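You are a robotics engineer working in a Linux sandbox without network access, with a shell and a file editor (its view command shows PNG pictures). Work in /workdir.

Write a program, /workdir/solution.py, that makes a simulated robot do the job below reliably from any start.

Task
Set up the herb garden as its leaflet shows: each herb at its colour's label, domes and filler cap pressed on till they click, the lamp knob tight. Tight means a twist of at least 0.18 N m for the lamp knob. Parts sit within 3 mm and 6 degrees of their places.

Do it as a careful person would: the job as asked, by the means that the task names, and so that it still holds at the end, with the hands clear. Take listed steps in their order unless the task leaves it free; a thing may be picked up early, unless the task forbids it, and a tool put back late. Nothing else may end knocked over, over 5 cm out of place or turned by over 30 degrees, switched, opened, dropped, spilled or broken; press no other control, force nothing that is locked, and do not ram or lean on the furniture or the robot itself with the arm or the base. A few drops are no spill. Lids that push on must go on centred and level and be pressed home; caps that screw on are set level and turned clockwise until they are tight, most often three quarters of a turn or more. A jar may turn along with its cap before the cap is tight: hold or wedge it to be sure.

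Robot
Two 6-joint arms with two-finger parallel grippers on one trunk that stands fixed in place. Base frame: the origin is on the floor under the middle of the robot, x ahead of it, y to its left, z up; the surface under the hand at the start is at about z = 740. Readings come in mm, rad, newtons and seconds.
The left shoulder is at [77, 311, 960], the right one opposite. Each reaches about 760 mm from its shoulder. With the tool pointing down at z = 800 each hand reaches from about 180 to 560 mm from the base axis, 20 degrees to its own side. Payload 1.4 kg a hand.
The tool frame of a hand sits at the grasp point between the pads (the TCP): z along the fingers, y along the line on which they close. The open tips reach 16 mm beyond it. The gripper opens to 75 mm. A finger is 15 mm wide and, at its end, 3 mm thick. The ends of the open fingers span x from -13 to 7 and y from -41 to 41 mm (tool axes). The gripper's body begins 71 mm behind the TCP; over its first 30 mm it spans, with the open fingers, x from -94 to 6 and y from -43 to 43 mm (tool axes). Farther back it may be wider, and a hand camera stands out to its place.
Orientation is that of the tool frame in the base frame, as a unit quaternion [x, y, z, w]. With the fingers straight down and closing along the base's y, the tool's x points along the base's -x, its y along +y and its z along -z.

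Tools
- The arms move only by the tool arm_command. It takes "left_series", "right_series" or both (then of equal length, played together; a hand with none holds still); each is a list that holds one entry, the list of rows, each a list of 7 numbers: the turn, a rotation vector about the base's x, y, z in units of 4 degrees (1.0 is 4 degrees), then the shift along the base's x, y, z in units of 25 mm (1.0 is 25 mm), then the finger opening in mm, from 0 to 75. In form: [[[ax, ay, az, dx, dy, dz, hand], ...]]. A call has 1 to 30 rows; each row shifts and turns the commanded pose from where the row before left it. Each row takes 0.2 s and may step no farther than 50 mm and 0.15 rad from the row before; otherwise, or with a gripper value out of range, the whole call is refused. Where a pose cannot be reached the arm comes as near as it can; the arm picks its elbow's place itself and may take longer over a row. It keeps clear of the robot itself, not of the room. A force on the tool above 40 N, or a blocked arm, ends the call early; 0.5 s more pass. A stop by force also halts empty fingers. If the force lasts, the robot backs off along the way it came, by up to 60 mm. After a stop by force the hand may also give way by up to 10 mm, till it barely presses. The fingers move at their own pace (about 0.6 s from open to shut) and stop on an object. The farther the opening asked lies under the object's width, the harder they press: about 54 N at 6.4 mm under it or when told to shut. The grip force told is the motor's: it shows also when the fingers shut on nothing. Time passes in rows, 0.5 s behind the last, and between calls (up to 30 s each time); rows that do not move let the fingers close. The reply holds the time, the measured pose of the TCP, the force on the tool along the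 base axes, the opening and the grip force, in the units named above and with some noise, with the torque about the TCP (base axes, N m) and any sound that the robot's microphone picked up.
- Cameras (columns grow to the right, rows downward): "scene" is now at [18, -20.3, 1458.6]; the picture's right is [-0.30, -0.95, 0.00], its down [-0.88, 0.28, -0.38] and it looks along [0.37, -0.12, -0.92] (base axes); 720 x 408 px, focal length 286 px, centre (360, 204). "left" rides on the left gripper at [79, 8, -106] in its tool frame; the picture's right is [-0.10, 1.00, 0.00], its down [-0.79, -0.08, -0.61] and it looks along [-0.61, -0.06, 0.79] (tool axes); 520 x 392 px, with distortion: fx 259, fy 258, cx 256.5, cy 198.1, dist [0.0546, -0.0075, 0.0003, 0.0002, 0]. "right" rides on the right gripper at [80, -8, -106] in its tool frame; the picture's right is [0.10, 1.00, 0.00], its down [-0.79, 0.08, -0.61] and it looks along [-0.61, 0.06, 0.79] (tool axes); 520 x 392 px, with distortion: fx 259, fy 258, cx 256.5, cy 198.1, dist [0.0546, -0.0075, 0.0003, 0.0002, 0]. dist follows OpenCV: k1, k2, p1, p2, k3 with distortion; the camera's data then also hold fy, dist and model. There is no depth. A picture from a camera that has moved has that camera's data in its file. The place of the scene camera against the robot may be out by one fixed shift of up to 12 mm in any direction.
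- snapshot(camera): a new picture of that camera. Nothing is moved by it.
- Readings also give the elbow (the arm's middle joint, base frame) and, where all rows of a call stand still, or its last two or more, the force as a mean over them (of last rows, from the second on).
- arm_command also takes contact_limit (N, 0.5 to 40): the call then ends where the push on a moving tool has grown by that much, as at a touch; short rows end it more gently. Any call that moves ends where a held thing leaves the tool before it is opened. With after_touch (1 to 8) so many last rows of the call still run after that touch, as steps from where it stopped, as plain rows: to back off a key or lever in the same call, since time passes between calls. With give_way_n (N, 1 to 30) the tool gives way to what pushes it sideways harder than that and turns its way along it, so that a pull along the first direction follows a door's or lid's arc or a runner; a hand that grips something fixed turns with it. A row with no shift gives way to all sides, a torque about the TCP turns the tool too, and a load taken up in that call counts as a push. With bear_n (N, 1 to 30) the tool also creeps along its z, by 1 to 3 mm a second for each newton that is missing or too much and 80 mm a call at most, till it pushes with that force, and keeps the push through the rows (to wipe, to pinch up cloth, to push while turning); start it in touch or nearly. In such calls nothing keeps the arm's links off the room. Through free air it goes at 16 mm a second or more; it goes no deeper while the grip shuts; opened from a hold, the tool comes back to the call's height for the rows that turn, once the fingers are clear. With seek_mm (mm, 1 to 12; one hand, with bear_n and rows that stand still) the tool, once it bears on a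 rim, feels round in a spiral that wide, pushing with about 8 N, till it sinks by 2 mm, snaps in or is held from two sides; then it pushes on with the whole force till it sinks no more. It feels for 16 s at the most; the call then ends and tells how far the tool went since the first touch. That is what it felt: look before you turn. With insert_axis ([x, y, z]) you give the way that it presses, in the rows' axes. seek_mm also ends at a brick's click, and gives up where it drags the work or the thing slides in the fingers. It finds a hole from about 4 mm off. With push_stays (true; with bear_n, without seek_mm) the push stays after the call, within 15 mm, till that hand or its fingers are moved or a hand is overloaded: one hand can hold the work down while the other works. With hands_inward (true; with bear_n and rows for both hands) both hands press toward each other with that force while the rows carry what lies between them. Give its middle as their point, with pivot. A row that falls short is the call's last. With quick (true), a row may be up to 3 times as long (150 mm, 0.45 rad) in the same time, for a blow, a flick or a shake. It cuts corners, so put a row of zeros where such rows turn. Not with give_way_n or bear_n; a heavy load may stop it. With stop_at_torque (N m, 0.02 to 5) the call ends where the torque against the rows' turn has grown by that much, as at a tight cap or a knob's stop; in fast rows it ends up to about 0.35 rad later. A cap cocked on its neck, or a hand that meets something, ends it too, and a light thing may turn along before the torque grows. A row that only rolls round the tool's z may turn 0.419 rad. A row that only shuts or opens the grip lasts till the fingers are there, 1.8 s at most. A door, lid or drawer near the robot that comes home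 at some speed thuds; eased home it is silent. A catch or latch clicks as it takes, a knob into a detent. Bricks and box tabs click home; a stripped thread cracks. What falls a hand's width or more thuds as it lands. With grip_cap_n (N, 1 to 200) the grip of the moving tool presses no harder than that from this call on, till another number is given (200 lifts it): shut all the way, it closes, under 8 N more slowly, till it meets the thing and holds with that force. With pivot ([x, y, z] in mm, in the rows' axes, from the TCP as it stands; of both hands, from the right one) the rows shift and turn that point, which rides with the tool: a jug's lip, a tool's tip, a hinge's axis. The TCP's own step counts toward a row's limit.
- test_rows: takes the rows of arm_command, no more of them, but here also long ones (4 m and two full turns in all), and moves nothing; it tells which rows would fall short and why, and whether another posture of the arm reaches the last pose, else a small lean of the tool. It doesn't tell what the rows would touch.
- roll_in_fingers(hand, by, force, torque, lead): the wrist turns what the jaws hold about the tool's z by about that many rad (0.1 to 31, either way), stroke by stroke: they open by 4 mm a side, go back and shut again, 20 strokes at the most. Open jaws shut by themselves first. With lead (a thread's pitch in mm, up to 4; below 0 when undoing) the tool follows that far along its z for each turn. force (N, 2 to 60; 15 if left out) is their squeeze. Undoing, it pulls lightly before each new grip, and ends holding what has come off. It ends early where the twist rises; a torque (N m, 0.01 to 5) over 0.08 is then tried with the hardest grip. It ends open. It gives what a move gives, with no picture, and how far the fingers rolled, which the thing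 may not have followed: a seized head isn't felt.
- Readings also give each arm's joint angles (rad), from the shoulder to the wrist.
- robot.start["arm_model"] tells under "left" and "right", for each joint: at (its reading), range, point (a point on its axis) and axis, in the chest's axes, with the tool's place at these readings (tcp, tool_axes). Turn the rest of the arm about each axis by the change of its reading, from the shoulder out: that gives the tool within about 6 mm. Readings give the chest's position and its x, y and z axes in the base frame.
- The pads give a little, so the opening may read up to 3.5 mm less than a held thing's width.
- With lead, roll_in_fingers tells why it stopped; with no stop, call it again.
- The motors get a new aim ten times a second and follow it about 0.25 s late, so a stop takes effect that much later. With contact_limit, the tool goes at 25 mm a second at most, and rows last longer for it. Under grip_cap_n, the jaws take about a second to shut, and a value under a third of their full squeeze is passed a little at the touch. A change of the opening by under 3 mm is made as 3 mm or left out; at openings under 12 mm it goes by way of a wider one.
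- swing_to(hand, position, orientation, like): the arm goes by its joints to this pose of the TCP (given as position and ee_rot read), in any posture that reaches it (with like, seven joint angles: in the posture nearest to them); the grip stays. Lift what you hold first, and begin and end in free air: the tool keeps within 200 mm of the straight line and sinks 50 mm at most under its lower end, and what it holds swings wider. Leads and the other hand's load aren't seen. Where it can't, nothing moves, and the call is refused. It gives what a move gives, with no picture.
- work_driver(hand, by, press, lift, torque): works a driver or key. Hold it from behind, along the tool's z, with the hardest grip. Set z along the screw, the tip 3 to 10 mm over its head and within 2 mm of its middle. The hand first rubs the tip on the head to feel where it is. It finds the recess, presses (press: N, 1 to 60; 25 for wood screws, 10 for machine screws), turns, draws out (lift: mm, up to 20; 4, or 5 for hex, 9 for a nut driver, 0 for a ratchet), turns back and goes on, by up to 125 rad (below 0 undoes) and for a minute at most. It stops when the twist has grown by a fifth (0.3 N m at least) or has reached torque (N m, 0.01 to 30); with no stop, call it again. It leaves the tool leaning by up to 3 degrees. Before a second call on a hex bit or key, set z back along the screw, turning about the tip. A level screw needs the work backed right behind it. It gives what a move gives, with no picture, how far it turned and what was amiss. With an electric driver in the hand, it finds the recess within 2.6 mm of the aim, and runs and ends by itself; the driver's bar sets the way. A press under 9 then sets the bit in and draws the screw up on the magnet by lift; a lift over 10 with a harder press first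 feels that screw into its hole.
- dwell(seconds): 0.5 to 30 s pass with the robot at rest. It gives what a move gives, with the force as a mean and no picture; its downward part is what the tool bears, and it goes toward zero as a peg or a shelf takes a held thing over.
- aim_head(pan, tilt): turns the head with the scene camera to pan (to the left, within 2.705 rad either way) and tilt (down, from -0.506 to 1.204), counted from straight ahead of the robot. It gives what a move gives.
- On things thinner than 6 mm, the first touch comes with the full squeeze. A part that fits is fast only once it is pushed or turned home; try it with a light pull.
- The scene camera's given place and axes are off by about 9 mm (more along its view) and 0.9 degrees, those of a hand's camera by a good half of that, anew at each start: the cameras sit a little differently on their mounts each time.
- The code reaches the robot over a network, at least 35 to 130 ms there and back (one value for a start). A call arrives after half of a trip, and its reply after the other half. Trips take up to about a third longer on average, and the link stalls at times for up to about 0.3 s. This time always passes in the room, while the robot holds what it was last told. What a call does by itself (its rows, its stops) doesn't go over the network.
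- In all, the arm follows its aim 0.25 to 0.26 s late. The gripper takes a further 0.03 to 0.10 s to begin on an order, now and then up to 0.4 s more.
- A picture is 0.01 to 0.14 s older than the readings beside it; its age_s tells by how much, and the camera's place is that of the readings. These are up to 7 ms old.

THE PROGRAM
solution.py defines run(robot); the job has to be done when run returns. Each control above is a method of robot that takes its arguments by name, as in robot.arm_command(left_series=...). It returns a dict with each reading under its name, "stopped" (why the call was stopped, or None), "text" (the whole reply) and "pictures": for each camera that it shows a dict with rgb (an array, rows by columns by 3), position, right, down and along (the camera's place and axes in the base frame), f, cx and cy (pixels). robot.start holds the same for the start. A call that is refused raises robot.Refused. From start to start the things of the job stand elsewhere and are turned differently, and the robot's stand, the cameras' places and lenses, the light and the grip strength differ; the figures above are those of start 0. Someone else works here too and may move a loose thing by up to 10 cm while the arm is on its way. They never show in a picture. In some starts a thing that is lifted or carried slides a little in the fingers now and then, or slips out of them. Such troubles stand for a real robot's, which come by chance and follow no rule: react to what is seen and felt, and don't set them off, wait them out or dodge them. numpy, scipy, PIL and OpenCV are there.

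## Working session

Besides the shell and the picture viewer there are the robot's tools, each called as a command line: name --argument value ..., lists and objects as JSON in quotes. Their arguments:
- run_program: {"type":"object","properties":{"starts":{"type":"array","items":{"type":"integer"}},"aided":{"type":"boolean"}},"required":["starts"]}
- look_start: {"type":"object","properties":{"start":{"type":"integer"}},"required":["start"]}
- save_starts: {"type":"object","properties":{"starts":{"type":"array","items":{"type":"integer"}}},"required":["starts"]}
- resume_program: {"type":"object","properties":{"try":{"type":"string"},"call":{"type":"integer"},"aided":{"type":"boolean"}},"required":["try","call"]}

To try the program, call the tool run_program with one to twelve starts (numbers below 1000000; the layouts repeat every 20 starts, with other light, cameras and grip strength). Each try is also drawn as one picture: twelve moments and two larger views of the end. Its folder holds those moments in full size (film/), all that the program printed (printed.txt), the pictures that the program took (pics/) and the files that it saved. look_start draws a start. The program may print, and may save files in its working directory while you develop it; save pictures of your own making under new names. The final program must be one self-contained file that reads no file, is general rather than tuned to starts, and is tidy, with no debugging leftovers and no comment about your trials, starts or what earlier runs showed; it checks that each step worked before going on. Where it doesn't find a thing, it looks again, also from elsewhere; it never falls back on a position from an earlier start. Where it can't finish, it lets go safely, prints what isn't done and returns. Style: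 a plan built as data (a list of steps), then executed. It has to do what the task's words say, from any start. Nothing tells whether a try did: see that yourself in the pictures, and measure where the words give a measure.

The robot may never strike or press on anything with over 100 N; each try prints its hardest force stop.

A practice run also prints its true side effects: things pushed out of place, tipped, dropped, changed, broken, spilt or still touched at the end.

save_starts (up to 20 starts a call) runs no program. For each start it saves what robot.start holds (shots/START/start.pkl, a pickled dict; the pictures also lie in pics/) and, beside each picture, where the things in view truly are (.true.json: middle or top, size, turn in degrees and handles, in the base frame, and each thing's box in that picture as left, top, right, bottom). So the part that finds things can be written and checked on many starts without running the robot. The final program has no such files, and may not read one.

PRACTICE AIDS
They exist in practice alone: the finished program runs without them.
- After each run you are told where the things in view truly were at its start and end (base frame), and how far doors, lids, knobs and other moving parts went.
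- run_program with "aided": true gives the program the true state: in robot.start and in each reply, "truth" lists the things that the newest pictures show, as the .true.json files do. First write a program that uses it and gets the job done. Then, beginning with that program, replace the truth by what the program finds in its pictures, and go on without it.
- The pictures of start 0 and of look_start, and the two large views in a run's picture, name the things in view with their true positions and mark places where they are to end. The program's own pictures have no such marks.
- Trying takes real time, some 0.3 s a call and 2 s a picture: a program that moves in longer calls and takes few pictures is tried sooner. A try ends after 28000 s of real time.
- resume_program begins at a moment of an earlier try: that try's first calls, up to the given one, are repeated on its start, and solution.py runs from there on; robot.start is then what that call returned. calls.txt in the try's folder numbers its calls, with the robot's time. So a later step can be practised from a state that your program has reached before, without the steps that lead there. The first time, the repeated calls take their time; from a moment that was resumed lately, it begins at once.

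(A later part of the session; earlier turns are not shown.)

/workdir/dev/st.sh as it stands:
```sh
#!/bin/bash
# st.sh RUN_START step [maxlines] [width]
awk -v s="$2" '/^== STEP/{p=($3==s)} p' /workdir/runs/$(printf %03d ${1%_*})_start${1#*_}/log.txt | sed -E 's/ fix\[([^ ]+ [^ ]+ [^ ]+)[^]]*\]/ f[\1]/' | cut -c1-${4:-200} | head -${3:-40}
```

run_program --starts '[0,1,2,3,4,5,6,7,8,9,10,14]' --aided true

```text
start 0: the program ran to its end; ended at 1441 s after 856 calls; force stops 0; side effects: none; picture: runs/039_start0/film.png
truly, at the start (base frame, mm): water pump middle [510.0, 265.0, 771.0], turned -90.0 degrees; pump filter middle [510.0, 191.0, 766.0], turned -90.0 degrees; grow deck middle [393.0, -40.0, 763.0], turned -90.0 degrees; grow basket middle [434.0, 265.0, 773.0], turned -90.0 degrees; basil plug middle [357.0, 118.0, 777.0], turned -90.0 degrees; grow basket middle [434.0, 191.0, 773.0], turned -90.0 degrees; dill plug middle [417.0, 118.0, 777.0], turned -90.0 degrees; grow basket middle [362.0, 265.0, 773.0], turned -90.0 degrees; thyme plug middle [477.0, 118.0, 777.0], turned -90.0 degrees; grow basket middle [362.0, 191.0, 773.0], turned -90.0 degrees; chive plug middle [537.0, 118.0, 777.0], turned -90.0 degrees; lamp mast middle [617.0, 125.0, 833.0], turned -90.0 degrees; grow lamp middle [570.0, -280.0, 762.0], turned -90.0 degrees; filler cap middle [582.0, 265.0, 759.0], turned -90.0 degrees; grow dome middle [360.0, -215.0, 767.0], turned -90.0 degrees; grow dome middle [360.0, -297.0, 767.0], turned -90.0 degrees
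truly, at the end (base frame, mm): grow deck middle [564.0, -32.0, 814.0], turned -89.0 degrees; grow basket middle [537.0, 20.0, 798.0], turned -104.0 degrees; basil plug middle [598.0, 21.0, 806.0], turned -90.0 degrees; grow basket middle [601.0, -83.0, 798.0], turned -104.0 degrees; grow basket middle [539.0, -84.0, 798.0], turned -165.0 degrees; thyme plug middle [537.0, 20.0, 806.0], turned -90.0 degrees; grow basket middle [599.0, 21.0, 798.0], turned -91.0 degrees; chive plug middle [539.0, -84.0, 806.0], turned -42.0 degrees; lamp mast middle [648.0, -30.0, 845.0], turned -89.0 degrees; grow lamp middle [594.0, -31.0, 910.0], turned -89.0 degrees; filler cap middle [520.0, -33.0, 814.0], turned -105.0 degrees; grow dome middle [599.0, 21.0, 833.0], turned -90.0 degrees; grow dome middle [539.0, -84.0, 833.0], turned -74.0 degrees; grow dome middle [601.0, -83.0, 833.0], turned -74.0 degrees; grow dome middle [537.0, 20.0, 833.0], turned -59.0 degrees; lamp knob middle [646.0, -30.0, 924.0], turned -138.0 degrees
basket into the deck: the basket is not where it was
basket into the deck: the fingers missed the basket
calls 856 clock 1441 real 3440

start 1: the program ran to its end; ended at 1453 s after 847 calls; force stops 0; side effects: none; picture: runs/039_start1/film.png
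truly, at the start (base frame, mm): water pump middle [510.0, 265.0, 771.0], turned -90.0 degrees; pump filter middle [510.0, 191.0, 766.0], turned -90.0 degrees; grow deck middle [393.0, -40.0, 763.0], turned -90.0 degrees; grow basket middle [434.0, 265.0, 773.0], turned -90.0 degrees; basil plug middle [357.0, 118.0, 777.0], turned -90.0 degrees; grow basket middle [434.0, 191.0, 773.0], turned -90.0 degrees; dill plug middle [417.0, 118.0, 777.0], turned -90.0 degrees; grow basket middle [362.0, 265.0, 773.0], turned -90.0 degrees; thyme plug middle [477.0, 118.0, 777.0], turned -90.0 degrees; grow basket middle [362.0, 191.0, 773.0], turned -90.0 degrees; chive plug middle [537.0, 118.0, 777.0], turned -90.0 degrees; lamp mast middle [617.0, 125.0, 833.0], turned -90.0 degrees; grow lamp middle [570.0, -280.0, 762.0], turned -90.0 degrees; filler cap middle [582.0, 265.0, 759.0], turned -90.0 degrees; grow dome middle [360.0, -215.0, 767.0], turned -90.0 degrees; grow dome middle [360.0, -297.0, 767.0], turned -90.0 degrees
truly, at the end (base frame, mm): grow deck middle [545.0, -40.0, 814.0], turned -88.0 degrees; grow basket middle [517.0, 11.0, 798.0], turned -104.0 degrees; basil plug middle [579.0, 13.0, 806.0], turned -89.0 degrees; grow basket middle [582.0, -90.0, 798.0], turned -103.0 degrees; grow basket middle [521.0, -92.0, 798.0], turned -120.0 degrees; thyme plug middle [518.0, 10.0, 806.0], turned -89.0 degrees; grow basket middle [579.0, 13.0, 798.0], turned -89.0 degrees; chive plug middle [521.0, -92.0, 806.0], turned -43.0 degrees; lamp mast middle [629.0, -37.0, 845.0], turned -88.0 degrees; grow lamp middle [576.0, -38.0, 910.0], turned -89.0 degrees; filler cap middle [501.0, -41.0, 814.0], turned -120.0 degrees; grow dome middle [579.0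, 13.0, 833.0], turned -74.0 degrees; grow dome middle [520.0, -92.0, 833.0], turned -74.0 degrees; grow dome middle [517.0, 11.0, 833.0], turned -73.0 degrees; lamp knob middle [628.0, -37.0, 924.0], turned -138.0 degrees; dryer ball middle [597.0, 395.0, 772.0], turned -90.0 degrees
calls 847 clock 1453 real 3518

start 2: the program ran to its end; ended at 1580 s after 943 calls; force stops 0; side effects: none; picture: runs/039_start2/film.png
truly, at the start (base frame, mm): water pump middle [510.0, 265.0, 771.0], turned -90.0 degrees; pump filter middle [510.0, 191.0, 766.0], turned -90.0 degrees; grow deck middle [393.0, -40.0, 763.0], turned -90.0 degrees; grow basket middle [434.0, 265.0, 773.0], turned -90.0 degrees; basil plug middle [357.0, 118.0, 777.0], turned -90.0 degrees; grow basket middle [434.0, 191.0, 773.0], turned -90.0 degrees; dill plug middle [417.0, 118.0, 777.0], turned -90.0 degrees; grow basket middle [362.0, 265.0, 773.0], turned -90.0 degrees; thyme plug middle [477.0, 118.0, 777.0], turned -90.0 degrees; grow basket middle [362.0, 191.0, 773.0], turned -90.0 degrees; chive plug middle [537.0, 118.0, 777.0], turned -90.0 degrees; lamp mast middle [617.0, 125.0, 833.0], turned -90.0 degrees; grow lamp middle [570.0, -280.0, 762.0], turned -90.0 degrees; filler cap middle [582.0, 265.0, 759.0], turned -90.0 degrees; grow dome middle [360.0, -215.0, 767.0], turned -90.0 degrees; grow dome middle [360.0, -297.0, 767.0], turned -90.0 degrees
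truly, at the end (base frame, mm): grow deck middle [565.0, -32.0, 814.0], turned -88.0 degrees; grow basket middle [537.0, 19.0, 798.0], turned -103.0 degrees; basil plug middle [599.0, 21.0, 806.0], turned -89.0 degrees; grow basket middle [602.0, -83.0, 798.0], turned -119.0 degrees; grow basket middle [540.0, -85.0, 798.0], turned -118.0 degrees; thyme plug middle [537.0, 19.0, 806.0], turned -78.0 degrees; grow basket middle [599.0, 21.0, 798.0], turned -89.0 degrees; chive plug middle [540.0, -85.0, 806.0], turned -43.0 degrees; lamp mast middle [649.0, -29.0, 845.0], turned -88.0 degrees; grow lamp middle [596.0, -30.0, 910.0], turned -89.0 degrees; filler cap middle [521.0, -33.0, 814.0], turned -119.0 degrees; grow dome middle [599.0, 21.0, 833.0], turned -75.0 degrees; grow dome middle [540.0, -85.0, 833.0], turned -74.0 degrees; grow dome middle [602.0, -83.0, 833.0], turned -9.0 degrees; grow dome middle [537.0, 19.0, 833.0], turned -74.0 degrees; lamp knob middle [647.0, -29.0, 924.0], turned -107.0 degrees
calls 943 clock 1580 real 3629

start 3: the program ran to its end; ended at 1434 s after 853 calls; force stops 0; side effects: none; picture: runs/039_start3/film.png
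truly, at the start (base frame, mm): water pump middle [510.0, 265.0, 771.0], turned -90.0 degrees; pump filter middle [510.0, 191.0, 766.0], turned -90.0 degrees; grow deck middle [393.0, -40.0, 763.0], turned -90.0 degrees; grow basket middle [434.0, 265.0, 773.0], turned -90.0 degrees; basil plug middle [357.0, 118.0, 777.0], turned -90.0 degrees; grow basket middle [434.0, 191.0, 773.0], turned -90.0 degrees; dill plug middle [417.0, 118.0, 777.0], turned -90.0 degrees; grow basket middle [362.0, 265.0, 773.0], turned -90.0 degrees; thyme plug middle [477.0, 118.0, 777.0], turned -90.0 degrees; grow basket middle [362.0, 191.0, 773.0], turned -90.0 degrees; chive plug middle [537.0, 118.0, 777.0], turned -90.0 degrees; lamp mast middle [617.0, 125.0, 833.0], turned -90.0 degrees; grow lamp middle [570.0, -280.0, 762.0], turned -90.0 degrees; filler cap middle [582.0, 265.0, 759.0], turned -90.0 degrees; grow dome middle [360.0, -215.0, 767.0], turned -90.0 degrees; grow dome middle [360.0, -297.0, 767.0], turned -90.0 degrees
truly, at the end (base frame, mm): grow deck middle [551.0, -35.0, 814.0], turned -89.0 degrees; grow basket middle [524.0, 17.0, 798.0], turned -104.0 degrees; basil plug middle [586.0, 17.0, 806.0], turned -90.0 degrees; grow basket middle [588.0, -87.0, 798.0], turned -148.0 degrees; dill plug middle [588.0, -87.0, 806.0], turned -110.0 degrees; grow basket middle [526.0, -88.0, 798.0], turned -120.0 degrees; thyme plug middle [524.0, 17.0, 806.0], turned -90.0 degrees; grow basket middle [586.0, 17.0, 798.0], turned -89.0 degrees; chive plug middle [526.0, -88.0, 806.0], turned -44.0 degrees; lamp mast middle [635.0, -34.0, 845.0], turned -89.0 degrees; grow lamp middle [581.0, -34.0, 910.0], turned -90.0 degrees; filler cap middle [507.0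, -36.0, 814.0], turned -120.0 degrees; grow dome middle [586.0, 17.0, 833.0], turned -75.0 degrees; grow dome middle [526.0, -88.0, 833.0], turned -75.0 degrees; grow dome middle [588.0, -87.0, 833.0], turned -75.0 degrees; grow dome middle [524.0, 17.0, 833.0], turned -59.0 degrees
herb at its label: the dill is not where it was
calls 853 clock 1434 real 3467

start 4: the program ran to its end; ended at 1458 s after 839 calls; force stops 0; side effects: none; picture: runs/039_start4/film.png
truly, at the start (base frame, mm): water pump middle [510.0, 265.0, 771.0], turned -90.0 degrees; pump filter middle [510.0, 191.0, 766.0], turned -90.0 degrees; grow deck middle [393.0, -40.0, 763.0], turned -90.0 degrees; grow basket middle [434.0, 265.0, 773.0], turned -90.0 degrees; basil plug middle [357.0, 118.0, 777.0], turned -90.0 degrees; grow basket middle [434.0, 191.0, 773.0], turned -90.0 degrees; dill plug middle [417.0, 118.0, 777.0], turned -90.0 degrees; grow basket middle [362.0, 265.0, 773.0], turned -90.0 degrees; thyme plug middle [477.0, 118.0, 777.0], turned -90.0 degrees; grow basket middle [362.0, 191.0, 773.0], turned -90.0 degrees; chive plug middle [537.0, 118.0, 777.0], turned -90.0 degrees; lamp mast middle [617.0, 125.0, 833.0], turned -90.0 degrees; grow lamp middle [570.0, -280.0, 762.0], turned -90.0 degrees; filler cap middle [582.0, 265.0, 759.0], turned -90.0 degrees; grow dome middle [360.0, -215.0, 767.0], turned -90.0 degrees; grow dome middle [360.0, -297.0, 767.0], turned -90.0 degrees
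truly, at the end (base frame, mm): grow deck middle [570.0, -37.0, 814.0], turned -88.0 degrees; grow basket middle [542.0, 14.0, 798.0], turned 10.0 degrees; basil plug middle [604.0, 16.0, 806.0], turned -91.0 degrees; grow basket middle [545.0, -90.0, 798.0], turned -117.0 degrees; thyme plug middle [542.0, 14.0, 806.0], turned -92.0 degrees; grow basket middle [604.0, 16.0, 798.0], turned -88.0 degrees; chive plug middle [545.0, -90.0, 806.0], turned -43.0 degrees; lamp mast middle [654.0, -35.0, 845.0], turned -88.0 degrees; grow lamp middle [601.0, -36.0, 910.0], turned -89.0 degrees; filler cap middle [526.0, -38.0, 814.0], turned -90.0 degrees; grow dome middle [604.0, 16.0, 833.0], turned -91.0 degrees; grow dome middle [545.0, -90.0, 833.0], turned -75.0 degrees; grow dome middle [542.0, 14.0, 833.0], turned -55.0 degrees; lamp knob middle [653.0, -35.0, 924.0], turned -118.0 degrees; dryer ball middle [597.0, 395.0, 772.0], turned -90.0 degrees; wooden tray middle [590.0, -480.0, 756.0], turned -90.0 degrees
calls 839 clock 1458 real 3479

start 5: the program ran to its end; ended at 1492 s after 864 calls; force stops 0; side effects: none; picture: runs/039_start5/film.png
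truly, at the start (base frame, mm): water pump middle [510.0, 265.0, 771.0], turned -90.0 degrees; pump filter middle [510.0, 191.0, 766.0], turned -90.0 degrees; grow deck middle [393.0, -40.0, 763.0], turned -90.0 degrees; grow basket middle [434.0, 265.0, 773.0], turned -90.0 degrees; basil plug middle [357.0, 118.0, 777.0], turned -90.0 degrees; grow basket middle [434.0, 191.0, 773.0], turned -90.0 degrees; dill plug middle [417.0, 118.0, 777.0], turned -90.0 degrees; grow basket middle [362.0, 265.0, 773.0], turned -90.0 degrees; thyme plug middle [477.0, 118.0, 777.0], turned -90.0 degrees; grow basket middle [362.0, 191.0, 773.0], turned -90.0 degrees; chive plug middle [537.0, 118.0, 777.0], turned -90.0 degrees; lamp mast middle [617.0, 125.0, 833.0], turned -90.0 degrees; grow lamp middle [570.0, -280.0, 762.0], turned -90.0 degrees; filler cap middle [582.0, 265.0, 759.0], turned -90.0 degrees; grow dome middle [360.0, -215.0, 767.0], turned -90.0 degrees; grow dome middle [360.0, -297.0, 767.0], turned -90.0 degrees
truly, at the end (base frame, mm): grow deck middle [548.0, -36.0, 814.0], turned -88.0 degrees; grow basket middle [519.0, 14.0, 798.0], turned -104.0 degrees; basil plug middle [581.0, 17.0, 806.0], turned 16.0 degrees; grow basket middle [584.0, -87.0, 798.0], turned -103.0 degrees; dill plug middle [584.0, -87.0, 806.0], turned -101.0 degrees; grow basket middle [523.0, -89.0, 798.0], turned -119.0 degrees; thyme plug middle [519.0, 15.0, 806.0], turned -90.0 degrees; grow basket middle [582.0, 17.0, 798.0], turned -88.0 degrees; chive plug middle [523.0, -89.0, 806.0], turned -43.0 degrees; lamp mast middle [632.0, -34.0, 845.0], turned -88.0 degrees; grow lamp middle [579.0, -36.0, 910.0], turned -88.0 degrees; filler cap middle [504.0,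 -38.0, 814.0], turned -104.0 degrees; grow dome middle [582.0, 17.0, 833.0], turned -89.0 degrees; grow dome middle [523.0, -89.0, 833.0], turned -73.0 degrees; grow dome middle [584.0, -87.0, 833.0], turned -74.0 degrees; grow dome middle [519.0, 14.0, 833.0], turned -50.0 degrees
calls 864 clock 1492 real 3522

start 6: the program ran to its end; ended at 1476 s after 821 calls; force stops 0; side effects: none; picture: runs/039_start6/film.png
truly, at the start (base frame, mm): water pump middle [510.0, 265.0, 771.0], turned -90.0 degrees; pump filter middle [510.0, 191.0, 766.0], turned -90.0 degrees; grow deck middle [393.0, -40.0, 763.0], turned -90.0 degrees; grow basket middle [434.0, 265.0, 773.0], turned -90.0 degrees; basil plug middle [357.0, 118.0, 777.0], turned -90.0 degrees; grow basket middle [434.0, 191.0, 773.0], turned -90.0 degrees; dill plug middle [417.0, 118.0, 777.0], turned -90.0 degrees; grow basket middle [362.0, 265.0, 773.0], turned -90.0 degrees; thyme plug middle [477.0, 118.0, 777.0], turned -90.0 degrees; grow basket middle [362.0, 191.0, 773.0], turned -90.0 degrees; chive plug middle [537.0, 118.0, 777.0], turned -90.0 degrees; lamp mast middle [617.0, 125.0, 833.0], turned -90.0 degrees; grow lamp middle [570.0, -280.0, 762.0], turned -90.0 degrees; filler cap middle [582.0, 265.0, 759.0], turned -90.0 degrees; grow dome middle [360.0, -215.0, 767.0], turned -90.0 degrees; grow dome middle [360.0, -297.0, 767.0], turned -90.0 degrees
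truly, at the end (base frame, mm): grow deck middle [569.0, -33.0, 814.0], turned -88.0 degrees; grow basket middle [542.0, 18.0, 798.0], turned -104.0 degrees; basil plug middle [604.0, 21.0, 806.0], turned -88.0 degrees; grow basket middle [545.0, -86.0, 798.0], turned -120.0 degrees; thyme plug middle [542.0, 18.0, 806.0], turned -89.0 degrees; grow basket middle [604.0, 21.0, 798.0], turned -132.0 degrees; chive plug middle [546.0, -86.0, 806.0], turned 99.0 degrees; lamp mast middle [652.0, -29.0, 845.0], turned -88.0 degrees; grow lamp middle [599.0, -31.0, 910.0], turned -88.0 degrees; filler cap middle [525.0, -34.0, 814.0], turned -105.0 degrees; grow dome middle [545.0, -86.0, 833.0], turned -75.0 degrees; grow dome middle [604.0, 21.0, 833.0], turned -56.0 degrees; grow dome middle [542.0, 18.0, 833.0], turned -59.0 degrees; lamp knob middle [651.0, -29.0, 924.0], turned -119.0 degrees; dryer ball middle [597.0, 395.0, 772.0], turned -90.0 degrees; wooden tray middle [590.0, -480.0, 756.0], turned -90.0 degrees
calls 821 clock 1476 real 3592

start 7: the program ran to its end; ended at 942 s after 633 calls; force stops 0; side effects: none; picture: runs/039_start7/film.png
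truly, at the start (base frame, mm): water pump middle [510.0, 265.0, 771.0], turned -90.0 degrees; pump filter middle [510.0, 191.0, 766.0], turned -90.0 degrees; grow deck middle [393.0, -40.0, 763.0], turned -90.0 degrees; grow basket middle [434.0, 265.0, 773.0], turned -90.0 degrees; basil plug middle [357.0, 118.0, 777.0], turned -90.0 degrees; grow basket middle [434.0, 191.0, 773.0], turned -90.0 degrees; dill plug middle [417.0, 118.0, 777.0], turned -90.0 degrees; grow basket middle [362.0, 265.0, 773.0], turned -90.0 degrees; thyme plug middle [477.0, 118.0, 777.0], turned -90.0 degrees; grow basket middle [362.0, 191.0, 773.0], turned -90.0 degrees; chive plug middle [537.0, 118.0, 777.0], turned -90.0 degrees; lamp mast middle [617.0, 125.0, 833.0], turned -90.0 degrees; grow lamp middle [570.0, -280.0, 762.0], turned -90.0 degrees; filler cap middle [582.0, 265.0, 759.0], turned -90.0 degrees; grow dome middle [360.0, -215.0, 767.0], turned -90.0 degrees; grow dome middle [360.0, -297.0, 767.0], turned -90.0 degrees
truly, at the end (base frame, mm): grow deck middle [394.0, -33.0, 814.0], turned -91.0 degrees; grow basket middle [370.0, 19.0, 798.0], turned -106.0 degrees; basil plug middle [430.0, 19.0, 806.0], turned -91.0 degrees; grow basket middle [430.0, -86.0, 798.0], turned -120.0 degrees; dill plug middle [430.0, -85.0, 806.0], turned -105.0 degrees; grow basket middle [368.0, -85.0, 798.0], turned -120.0 degrees; thyme plug middle [370.0, 19.0, 806.0], turned -18.0 degrees; grow basket middle [431.0, 18.0, 798.0], turned -88.0 degrees; chive plug middle [369.0, -85.0, 806.0], turned -44.0 degrees; lamp mast middle [605.0, -32.0, 761.0], turned -175.0 degrees; grow lamp middle [570.0, -280.0, 762.0], turned -90.0 degrees; filler cap middle [350.0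, -33.0, 814.0], turned -130.0 degrees; grow dome middle [431.0, 18.0, 833.0], turned -90.0 degrees; grow dome middle [368.0, -85.0, 833.0], turned -75.0 degrees; grow dome middle [430.0, -86.0, 833.0], turned -75.0 degrees; grow dome middle [370.0, 19.0, 833.0], turned -60.0 degrees
mast into its socket: no hand can take the mast where it lies
mast into its socket: no hand can take the mast where it lies
mast into its socket: no hand can take the mast where it lies
mast into its socket: no hand can take the mast where it lies
mast into its socket: no hand can take the mast where it lies
GAVE UP at 19 mast into its socket
calls 633 clock 942 real 2160

start 8: the program ran to its end; ended at 1364 s after 782 calls; force stops 0; side effects: none; picture: runs/039_start8/film.png
truly, at the start (base frame, mm): water pump middle [510.0, 265.0, 771.0], turned -90.0 degrees; pump filter middle [510.0, 191.0, 766.0], turned -90.0 degrees; grow deck middle [393.0, -40.0, 763.0], turned -90.0 degrees; grow basket middle [434.0, 265.0, 773.0], turned -90.0 degrees; basil plug middle [357.0, 118.0, 777.0], turned -90.0 degrees; grow basket middle [434.0, 191.0, 773.0], turned -90.0 degrees; dill plug middle [417.0, 118.0, 777.0], turned -90.0 degrees; grow basket middle [362.0, 265.0, 773.0], turned -90.0 degrees; thyme plug middle [477.0, 118.0, 777.0], turned -90.0 degrees; grow basket middle [362.0, 191.0, 773.0], turned -90.0 degrees; chive plug middle [537.0, 118.0, 777.0], turned -90.0 degrees; lamp mast middle [617.0, 125.0, 833.0], turned -90.0 degrees; grow lamp middle [570.0, -280.0, 762.0], turned -90.0 degrees; filler cap middle [582.0, 265.0, 759.0], turned -90.0 degrees; grow dome middle [360.0, -215.0, 767.0], turned -90.0 degrees; grow dome middle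 [360.0, -297.0, 767.0], turned -90.0 degrees
truly, at the end (base frame, mm): grow deck middle [556.0, -37.0, 814.0], turned -89.0 degrees; grow basket middle [529.0, 14.0, 798.0], turned -104.0 degrees; basil plug middle [591.0, 15.0, 806.0], turned -87.0 degrees; grow basket middle [593.0, -88.0, 798.0], turned -97.0 degrees; grow basket middle [531.0, -90.0, 798.0], turned -119.0 degrees; thyme plug middle [529.0, 14.0, 806.0], turned -89.0 degrees; grow basket middle [591.0, 16.0, 798.0], turned -89.0 degrees; chive plug middle [532.0, -90.0, 806.0], turned -44.0 degrees; lamp mast middle [640.0, -36.0, 845.0], turned -89.0 degrees; grow lamp middle [587.0, -37.0, 910.0], turned -89.0 degrees; filler cap middle [512.0, -38.0, 814.0], turned -120.0 degrees; grow dome middle [591.0, 16.0, 833.0], turned -88.0 degrees; grow dome middle [531.0, -90.0, 833.0], turned -74.0 degrees; grow dome middle [529.0, 14.0, 833.0], turned -59.0 degrees; lamp knob middle [639.0, -36.0, 924.0], turned -136.0 degrees; dryer ball middle [597.0, 395.0, 772.0], turned -90.0 degrees
calls 782 clock 1364 real 3250

start 9: the program ran to its end; ended at 1440 s after 826 calls; force stops 0; side effects: none; picture: runs/039_start9/film.png
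truly, at the start (base frame, mm): water pump middle [510.0, 265.0, 771.0], turned -90.0 degrees; pump filter middle [510.0, 191.0, 766.0], turned -90.0 degrees; grow deck middle [393.0, -40.0, 763.0], turned -90.0 degrees; grow basket middle [434.0, 265.0, 773.0], turned -90.0 degrees; basil plug middle [357.0, 118.0, 777.0], turned -90.0 degrees; grow basket middle [434.0, 191.0, 773.0], turned -90.0 degrees; dill plug middle [417.0, 118.0, 777.0], turned -90.0 degrees; grow basket middle [362.0, 265.0, 773.0], turned -90.0 degrees; thyme plug middle [477.0, 118.0, 777.0], turned -90.0 degrees; grow basket middle [362.0, 191.0, 773.0], turned -90.0 degrees; chive plug middle [537.0, 118.0, 777.0], turned -90.0 degrees; lamp mast middle [617.0, 125.0, 833.0], turned -90.0 degrees; grow lamp middle [570.0, -280.0, 762.0], turned -90.0 degrees; filler cap middle [582.0, 265.0, 759.0], turned -90.0 degrees; grow dome middle [360.0, -215.0, 767.0], turned -90.0 degrees; grow dome middle [360.0, -297.0, 767.0], turned -90.0 degrees
truly, at the end (base frame, mm): grow deck middle [581.0, -33.0, 814.0], turned -89.0 degrees; grow basket middle [554.0, 18.0, 798.0], turned -105.0 degrees; basil plug middle [616.0, 19.0, 806.0], turned -89.0 degrees; grow basket middle [555.0, -85.0, 798.0], turned -121.0 degrees; thyme plug middle [554.0, 18.0, 806.0], turned -88.0 degrees; grow basket middle [616.0, 19.0, 798.0], turned -89.0 degrees; chive plug middle [555.0, -85.0, 806.0], turned -138.0 degrees; lamp mast middle [664.0, -32.0, 845.0], turned -89.0 degrees; grow lamp middle [611.0, -32.0, 910.0], turned -90.0 degrees; filler cap middle [537.0, -34.0, 814.0], turned -105.0 degrees; grow dome middle [616.0, 19.0, 833.0], turned -89.0 degrees; grow dome middle [555.0, -85.0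, 833.0], turned -7.0 degrees; grow dome middle [554.0, 18.0, 833.0], turned -59.0 degrees; lamp knob middle [663.0, -32.0, 924.0], turned -118.0 degrees; dryer ball middle [597.0, 395.0, 772.0], turned -90.0 degrees; wooden tray middle [590.0, -480.0, 756.0], turned -90.0 degrees
calls 826 clock 1440 real 3504

start 10: the program ran to its end; ended at 1322 s after 780 calls; force stops 0; side effects: none; picture: runs/039_start10/film.png
truly, at the start (base frame, mm): water pump middle [510.0, 265.0, 771.0], turned -90.0 degrees; pump filter middle [510.0, 191.0, 766.0], turned -90.0 degrees; grow deck middle [393.0, -40.0, 763.0], turned -90.0 degrees; grow basket middle [434.0, 265.0, 773.0], turned -90.0 degrees; basil plug middle [357.0, 118.0, 777.0], turned -90.0 degrees; grow basket middle [434.0, 191.0, 773.0], turned -90.0 degrees; dill plug middle [417.0, 118.0, 777.0], turned -90.0 degrees; grow basket middle [362.0, 265.0, 773.0], turned -90.0 degrees; thyme plug middle [477.0, 118.0, 777.0], turned -90.0 degrees; grow basket middle [362.0, 191.0, 773.0], turned -90.0 degrees; chive plug middle [537.0, 118.0, 777.0], turned -90.0 degrees; lamp mast middle [617.0, 125.0, 833.0], turned -90.0 degrees; grow lamp middle [570.0, -280.0, 762.0], turned -90.0 degrees; filler cap middle [582.0, 265.0, 759.0], turned -90.0 degrees; grow dome middle [360.0, -215.0, 767.0], turned -90.0 degrees; grow dome middle [360.0, -297.0, 767.0], turned -90.0 degrees
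truly, at the end (base frame, mm): grow deck middle [555.0, -35.0, 814.0], turned -90.0 degrees; grow basket middle [529.0, 17.0, 798.0], turned -105.0 degrees; basil plug middle [591.0, 17.0, 806.0], turned -88.0 degrees; grow basket middle [592.0, -86.0, 798.0], turned -105.0 degrees; grow basket middle [530.0, -87.0, 798.0], turned -121.0 degrees; thyme plug middle [529.0, 17.0, 806.0], turned -89.0 degrees; grow basket middle [591.0, 17.0, 798.0], turned -89.0 degrees; chive plug middle [529.0, -87.0, 806.0], turned -83.0 degrees; lamp mast middle [638.0, -34.0, 845.0], turned -90.0 degrees; grow lamp middle [585.0, -34.0, 910.0], turned -90.0 degrees; filler cap middle [511.0, -35.0, 814.0], turned -166.0 degrees; grow dome middle [591.0, 17.0, 833.0], turned -90.0 degrees; grow dome middle [530.0, -87.0, 833.0], turned -74.0 degrees; grow dome middle [592.0, -86.0, 833.0], turned -74.0 degrees; grow dome middle [529.0, 17.0, 833.0], turned -60.0 degrees; lamp knob middle [637.0, -34.0, 924.0], turned -122.0 degrees
calls 780 clock 1322 real 3169

start 14: the program ran to its end; ended at 1262 s after 746 calls; force stops 0; side effects: none; picture: runs/039_start14/film.png
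truly, at the start (base frame, mm): water pump middle [510.0, 265.0, 771.0], turned -90.0 degrees; pump filter middle [510.0, 191.0, 766.0], turned -90.0 degrees; grow deck middle [393.0, -40.0, 763.0], turned -90.0 degrees; grow basket middle [434.0, 265.0, 773.0], turned -90.0 degrees; basil plug middle [357.0, 118.0, 777.0], turned -90.0 degrees; grow basket middle [434.0, 191.0, 773.0], turned -90.0 degrees; dill plug middle [417.0, 118.0, 777.0], turned -90.0 degrees; grow basket middle [362.0, 265.0, 773.0], turned -90.0 degrees; thyme plug middle [477.0, 118.0, 777.0], turned -90.0 degrees; grow basket middle [362.0, 191.0, 773.0], turned -90.0 degrees; chive plug middle [537.0, 118.0, 777.0], turned -90.0 degrees; lamp mast middle [617.0, 125.0, 833.0], turned -90.0 degrees; grow lamp middle [570.0, -280.0, 762.0], turned -90.0 degrees; filler cap middle [582.0, 265.0, 759.0], turned -90.0 degrees; grow dome middle [360.0, -215.0, 767.0], turned -90.0 degrees; grow dome middle [360.0, -297.0, 767.0], turned -90.0 degrees
truly, at the end (base frame, mm): grow deck middle [561.0, -32.0, 814.0], turned -89.0 degrees; grow basket middle [535.0, 20.0, 798.0], turned -109.0 degrees; basil plug middle [595.0, 20.0, 806.0], turned -78.0 degrees; grow basket middle [597.0, -83.0, 798.0], turned -105.0 degrees; grow basket middle [536.0, -84.0, 798.0], turned -125.0 degrees; thyme plug middle [534.0, 20.0, 806.0], turned -92.0 degrees; grow basket middle [596.0, 21.0, 798.0], turned -86.0 degrees; chive plug middle [536.0, -84.0, 806.0], turned -42.0 degrees; lamp mast middle [645.0, -30.0, 845.0], turned -89.0 degrees; grow lamp middle [592.0, -31.0, 910.0], turned -89.0 degrees; filler cap middle [517.0, -33.0, 814.0], turned -105.0 degrees; grow dome middle [596.0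, 21.0, 833.0], turned -90.0 degrees; grow dome middle [536.0, -84.0, 833.0], turned -75.0 degrees; grow dome middle [597.0, -83.0, 833.0], turned -74.0 degrees; grow dome middle [535.0, 20.0, 833.0], turned -60.0 degrees; lamp knob middle [644.0, -30.0, 924.0], turned -140.0 degrees
calls 746 clock 1262 real 3151
```

```bash
cd /workdir && cp dev/sol_036.py solution.py
```

```text
(no output)
```

```bash
cd /workdir && cmp solution.py dev/sol_036.py; grep -c DROPPED runs/039_*/log.txt | tr '\n' ' '; echo; grep -h "Traceback" runs/039_*/log.txt; dev/st.sh 39_7 19 30 170 | tail -14; dev/st.sh 39_14 22 200 150 | grep "stroke\|STOP" | tail -5; ls runs/039_start7/looks | tail -3
```

```text
runs/039_start0/log.txt:3 runs/039_start1/log.txt:3 runs/039_start10/log.txt:3 runs/039_start14/log.txt:0 runs/039_start2/log.txt:3 runs/039_start3/log.txt:3 runs/039_start4/log.txt:3 runs/039_start5/log.txt:3 runs/039_start6/log.txt:3 runs/039_start7/log.txt:3 runs/039_start8/log.txt:3 runs/039_start9/log.txt:3 
622 895s take l tcp[611 126 864] y-1 t33 f[0.2 -0.1 0.1] w23.5 0.90 | mast 0.93/203 d[0.1 0.3 -0.5] E:mas[0.6 0.2 -0]
DROPPED mast row 14 of 17 [481.1 -32.  908.9]
P mast into its socket: (forced) the mast has slipped
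630 916s glance r tcp[451 -52 958] y62 t10 f[0.6 -0.5 -0.5] w75.1 0.89
P  glance [481.1 -32 778.1] [1.07, 1.07, 1.06, 0.97, 0.96]
632 930s glance r tcp[550 -57 895] y-1 t23 f[-0.3 0.8 0.4] w75.1 0.92
P  second 1.09 [528.6 0.4 762.2] 91
SOUGHT mast True at [607 -29.5 760.7] lean 91 true [606.9 -29.8 760.1]
P mast into its socket: no hand can take the mast where it lies
P mast into its socket: no hand can take the mast where it lies
P mast into its socket: no hand can take the mast where it lies
P mast into its socket: no hand can take the mast where it lies
P mast into its socket: no hand can take the mast where it lies
P GAVE UP at 19 mast into its socket
P  stroke 16 0 96 -30 [-4.4 -3.8 -0.2] [13 -3 6] 24.9 knob [85.1 0.5 19] lamp [-0.3 -2.8 0.7]
  STOP 704 stopped in row 12 (right hand): the torque grew by the amount asked; the commanded pose is now the measured one
P  stroke 17 1 96 30 [1.9 0.5 0.9] [-4 -4 3] 24.4 knob [85.1 0.5 19] lamp [-0.2 -1.5 0.5]
  STOP 715 stopped in row 9 (right hand): the torque grew by the amount asked; the commanded pose is now the measured one
P  stroke 18 2 96 52 [-3.1 -0.9 -2.2] [6 -16 2] 24.4 knob [85.1 0.4 18.3] lamp [-0.1 -1.1 0.6]
s0023.pkl
s0026.pkl
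s0029.pkl
```

```bash
cd /workdir; ls; ls dev dev/src 2>/dev/null; cat dev/build.py; wc -l solution.py dev/sol_039.py; awk 'length>140 {print FILENAME": "FNR": "length}' dev/sol_039.py
```

```text
dev
pics
runs
shots
solution.py
src
start0
tab.py
dev:
__pycache__
ba.py
ba1.pkl
ba2.pkl
ba2.py
base.py
build.py
cam.py
crop.py
dims.json
ed.py
ends.py
err.pkl
fing.pkl
geo2.py
harness.py
kin.py
kitp.py
lk.py
mont.py
par.sh
raw.py
replay.py
rs.py
rv.sh
sol_030.py
sol_036.py
sol_039.py
st.sh
survey.pkl
t1.py
t10.py
t11.py
t12.py
t13.py
t14.py
t15.py
t16.py
t17.py
t18.py
t19.py
t2.py
t20.py
t21.py
t22.py
t23.py
t24.py
t25.py
t26.py
t27.py
t28.py
t3.py
t30.py
t31.py
t32.py
t33.py
t34.py
t35.py
t36.py
t37.py
t38.py
t39.py
t4.py
t40.py
t41.py
t42.py
t43.py
t44.py
t45.py
t46.py
t47.py
t48.py
t49.py
t5.py
t50.py
t51.py
t52.py
t53.py
t54.py
t55.py
t56.py
t57.py
t58.py
t59.py
t6.py
t60.py
t61.py
t62.py
t63.py
t64.py
t65.py
t66.py
t67.py
t68.py
t69.py
t7.py
t8.py
t9.py
vis.py
when.py
x_knob.py
zm.py
zr.py
"""src -> one tidy file"""
import re,sys,glob
parts=[]
for f in sorted(glob.glob('/workdir/src/[a-i]_*.py')):
    s=re.sub(r'(?m)^from [a-i]_\w+ import \*\n','',open(f).read())
    s=re.sub(r'(?m)^ *(if .*: )?print\(" .*\n','',s)
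    parts.append(s.strip('\n'))
s=open('/workdir/src/head.txt').read()+'\n\n\n'.join(parts)+'\n'
for a,b in [('shares = refit((picture, self.things, hand), Freedom([picture, *hand]','refit((picture, self.things, hand), Freedom([picture, *hand]'),
 ('''self.width, self.force = reply[self.side + "_grip_width"], np.array(reply[self.side + "_contact_force"])
        self.torque = np.array(reply[self.side + "_ft_torque"])''','self.width = reply[self.side + "_grip_width"]')]:
    assert a in s,a
    s=s.replace(a,b)
open(sys.argv[1] if sys.argv[1:] else '/workdir/solution.py','w').write(s); compile(s,'s','exec'); print(s.count('\n'),'lines; longest',max(map(len,s.split('\n'))))
  1971 solution.py
  1972 dev/sol_039.py
  3943 total
dev/sol_039.py: 415: 141
dev/sol_039.py: 427: 142
dev/sol_039.py: 799: 152
dev/sol_039.py: 977: 148
dev/sol_039.py: 1471: 143
dev/sol_039.py: 1766: 142
```

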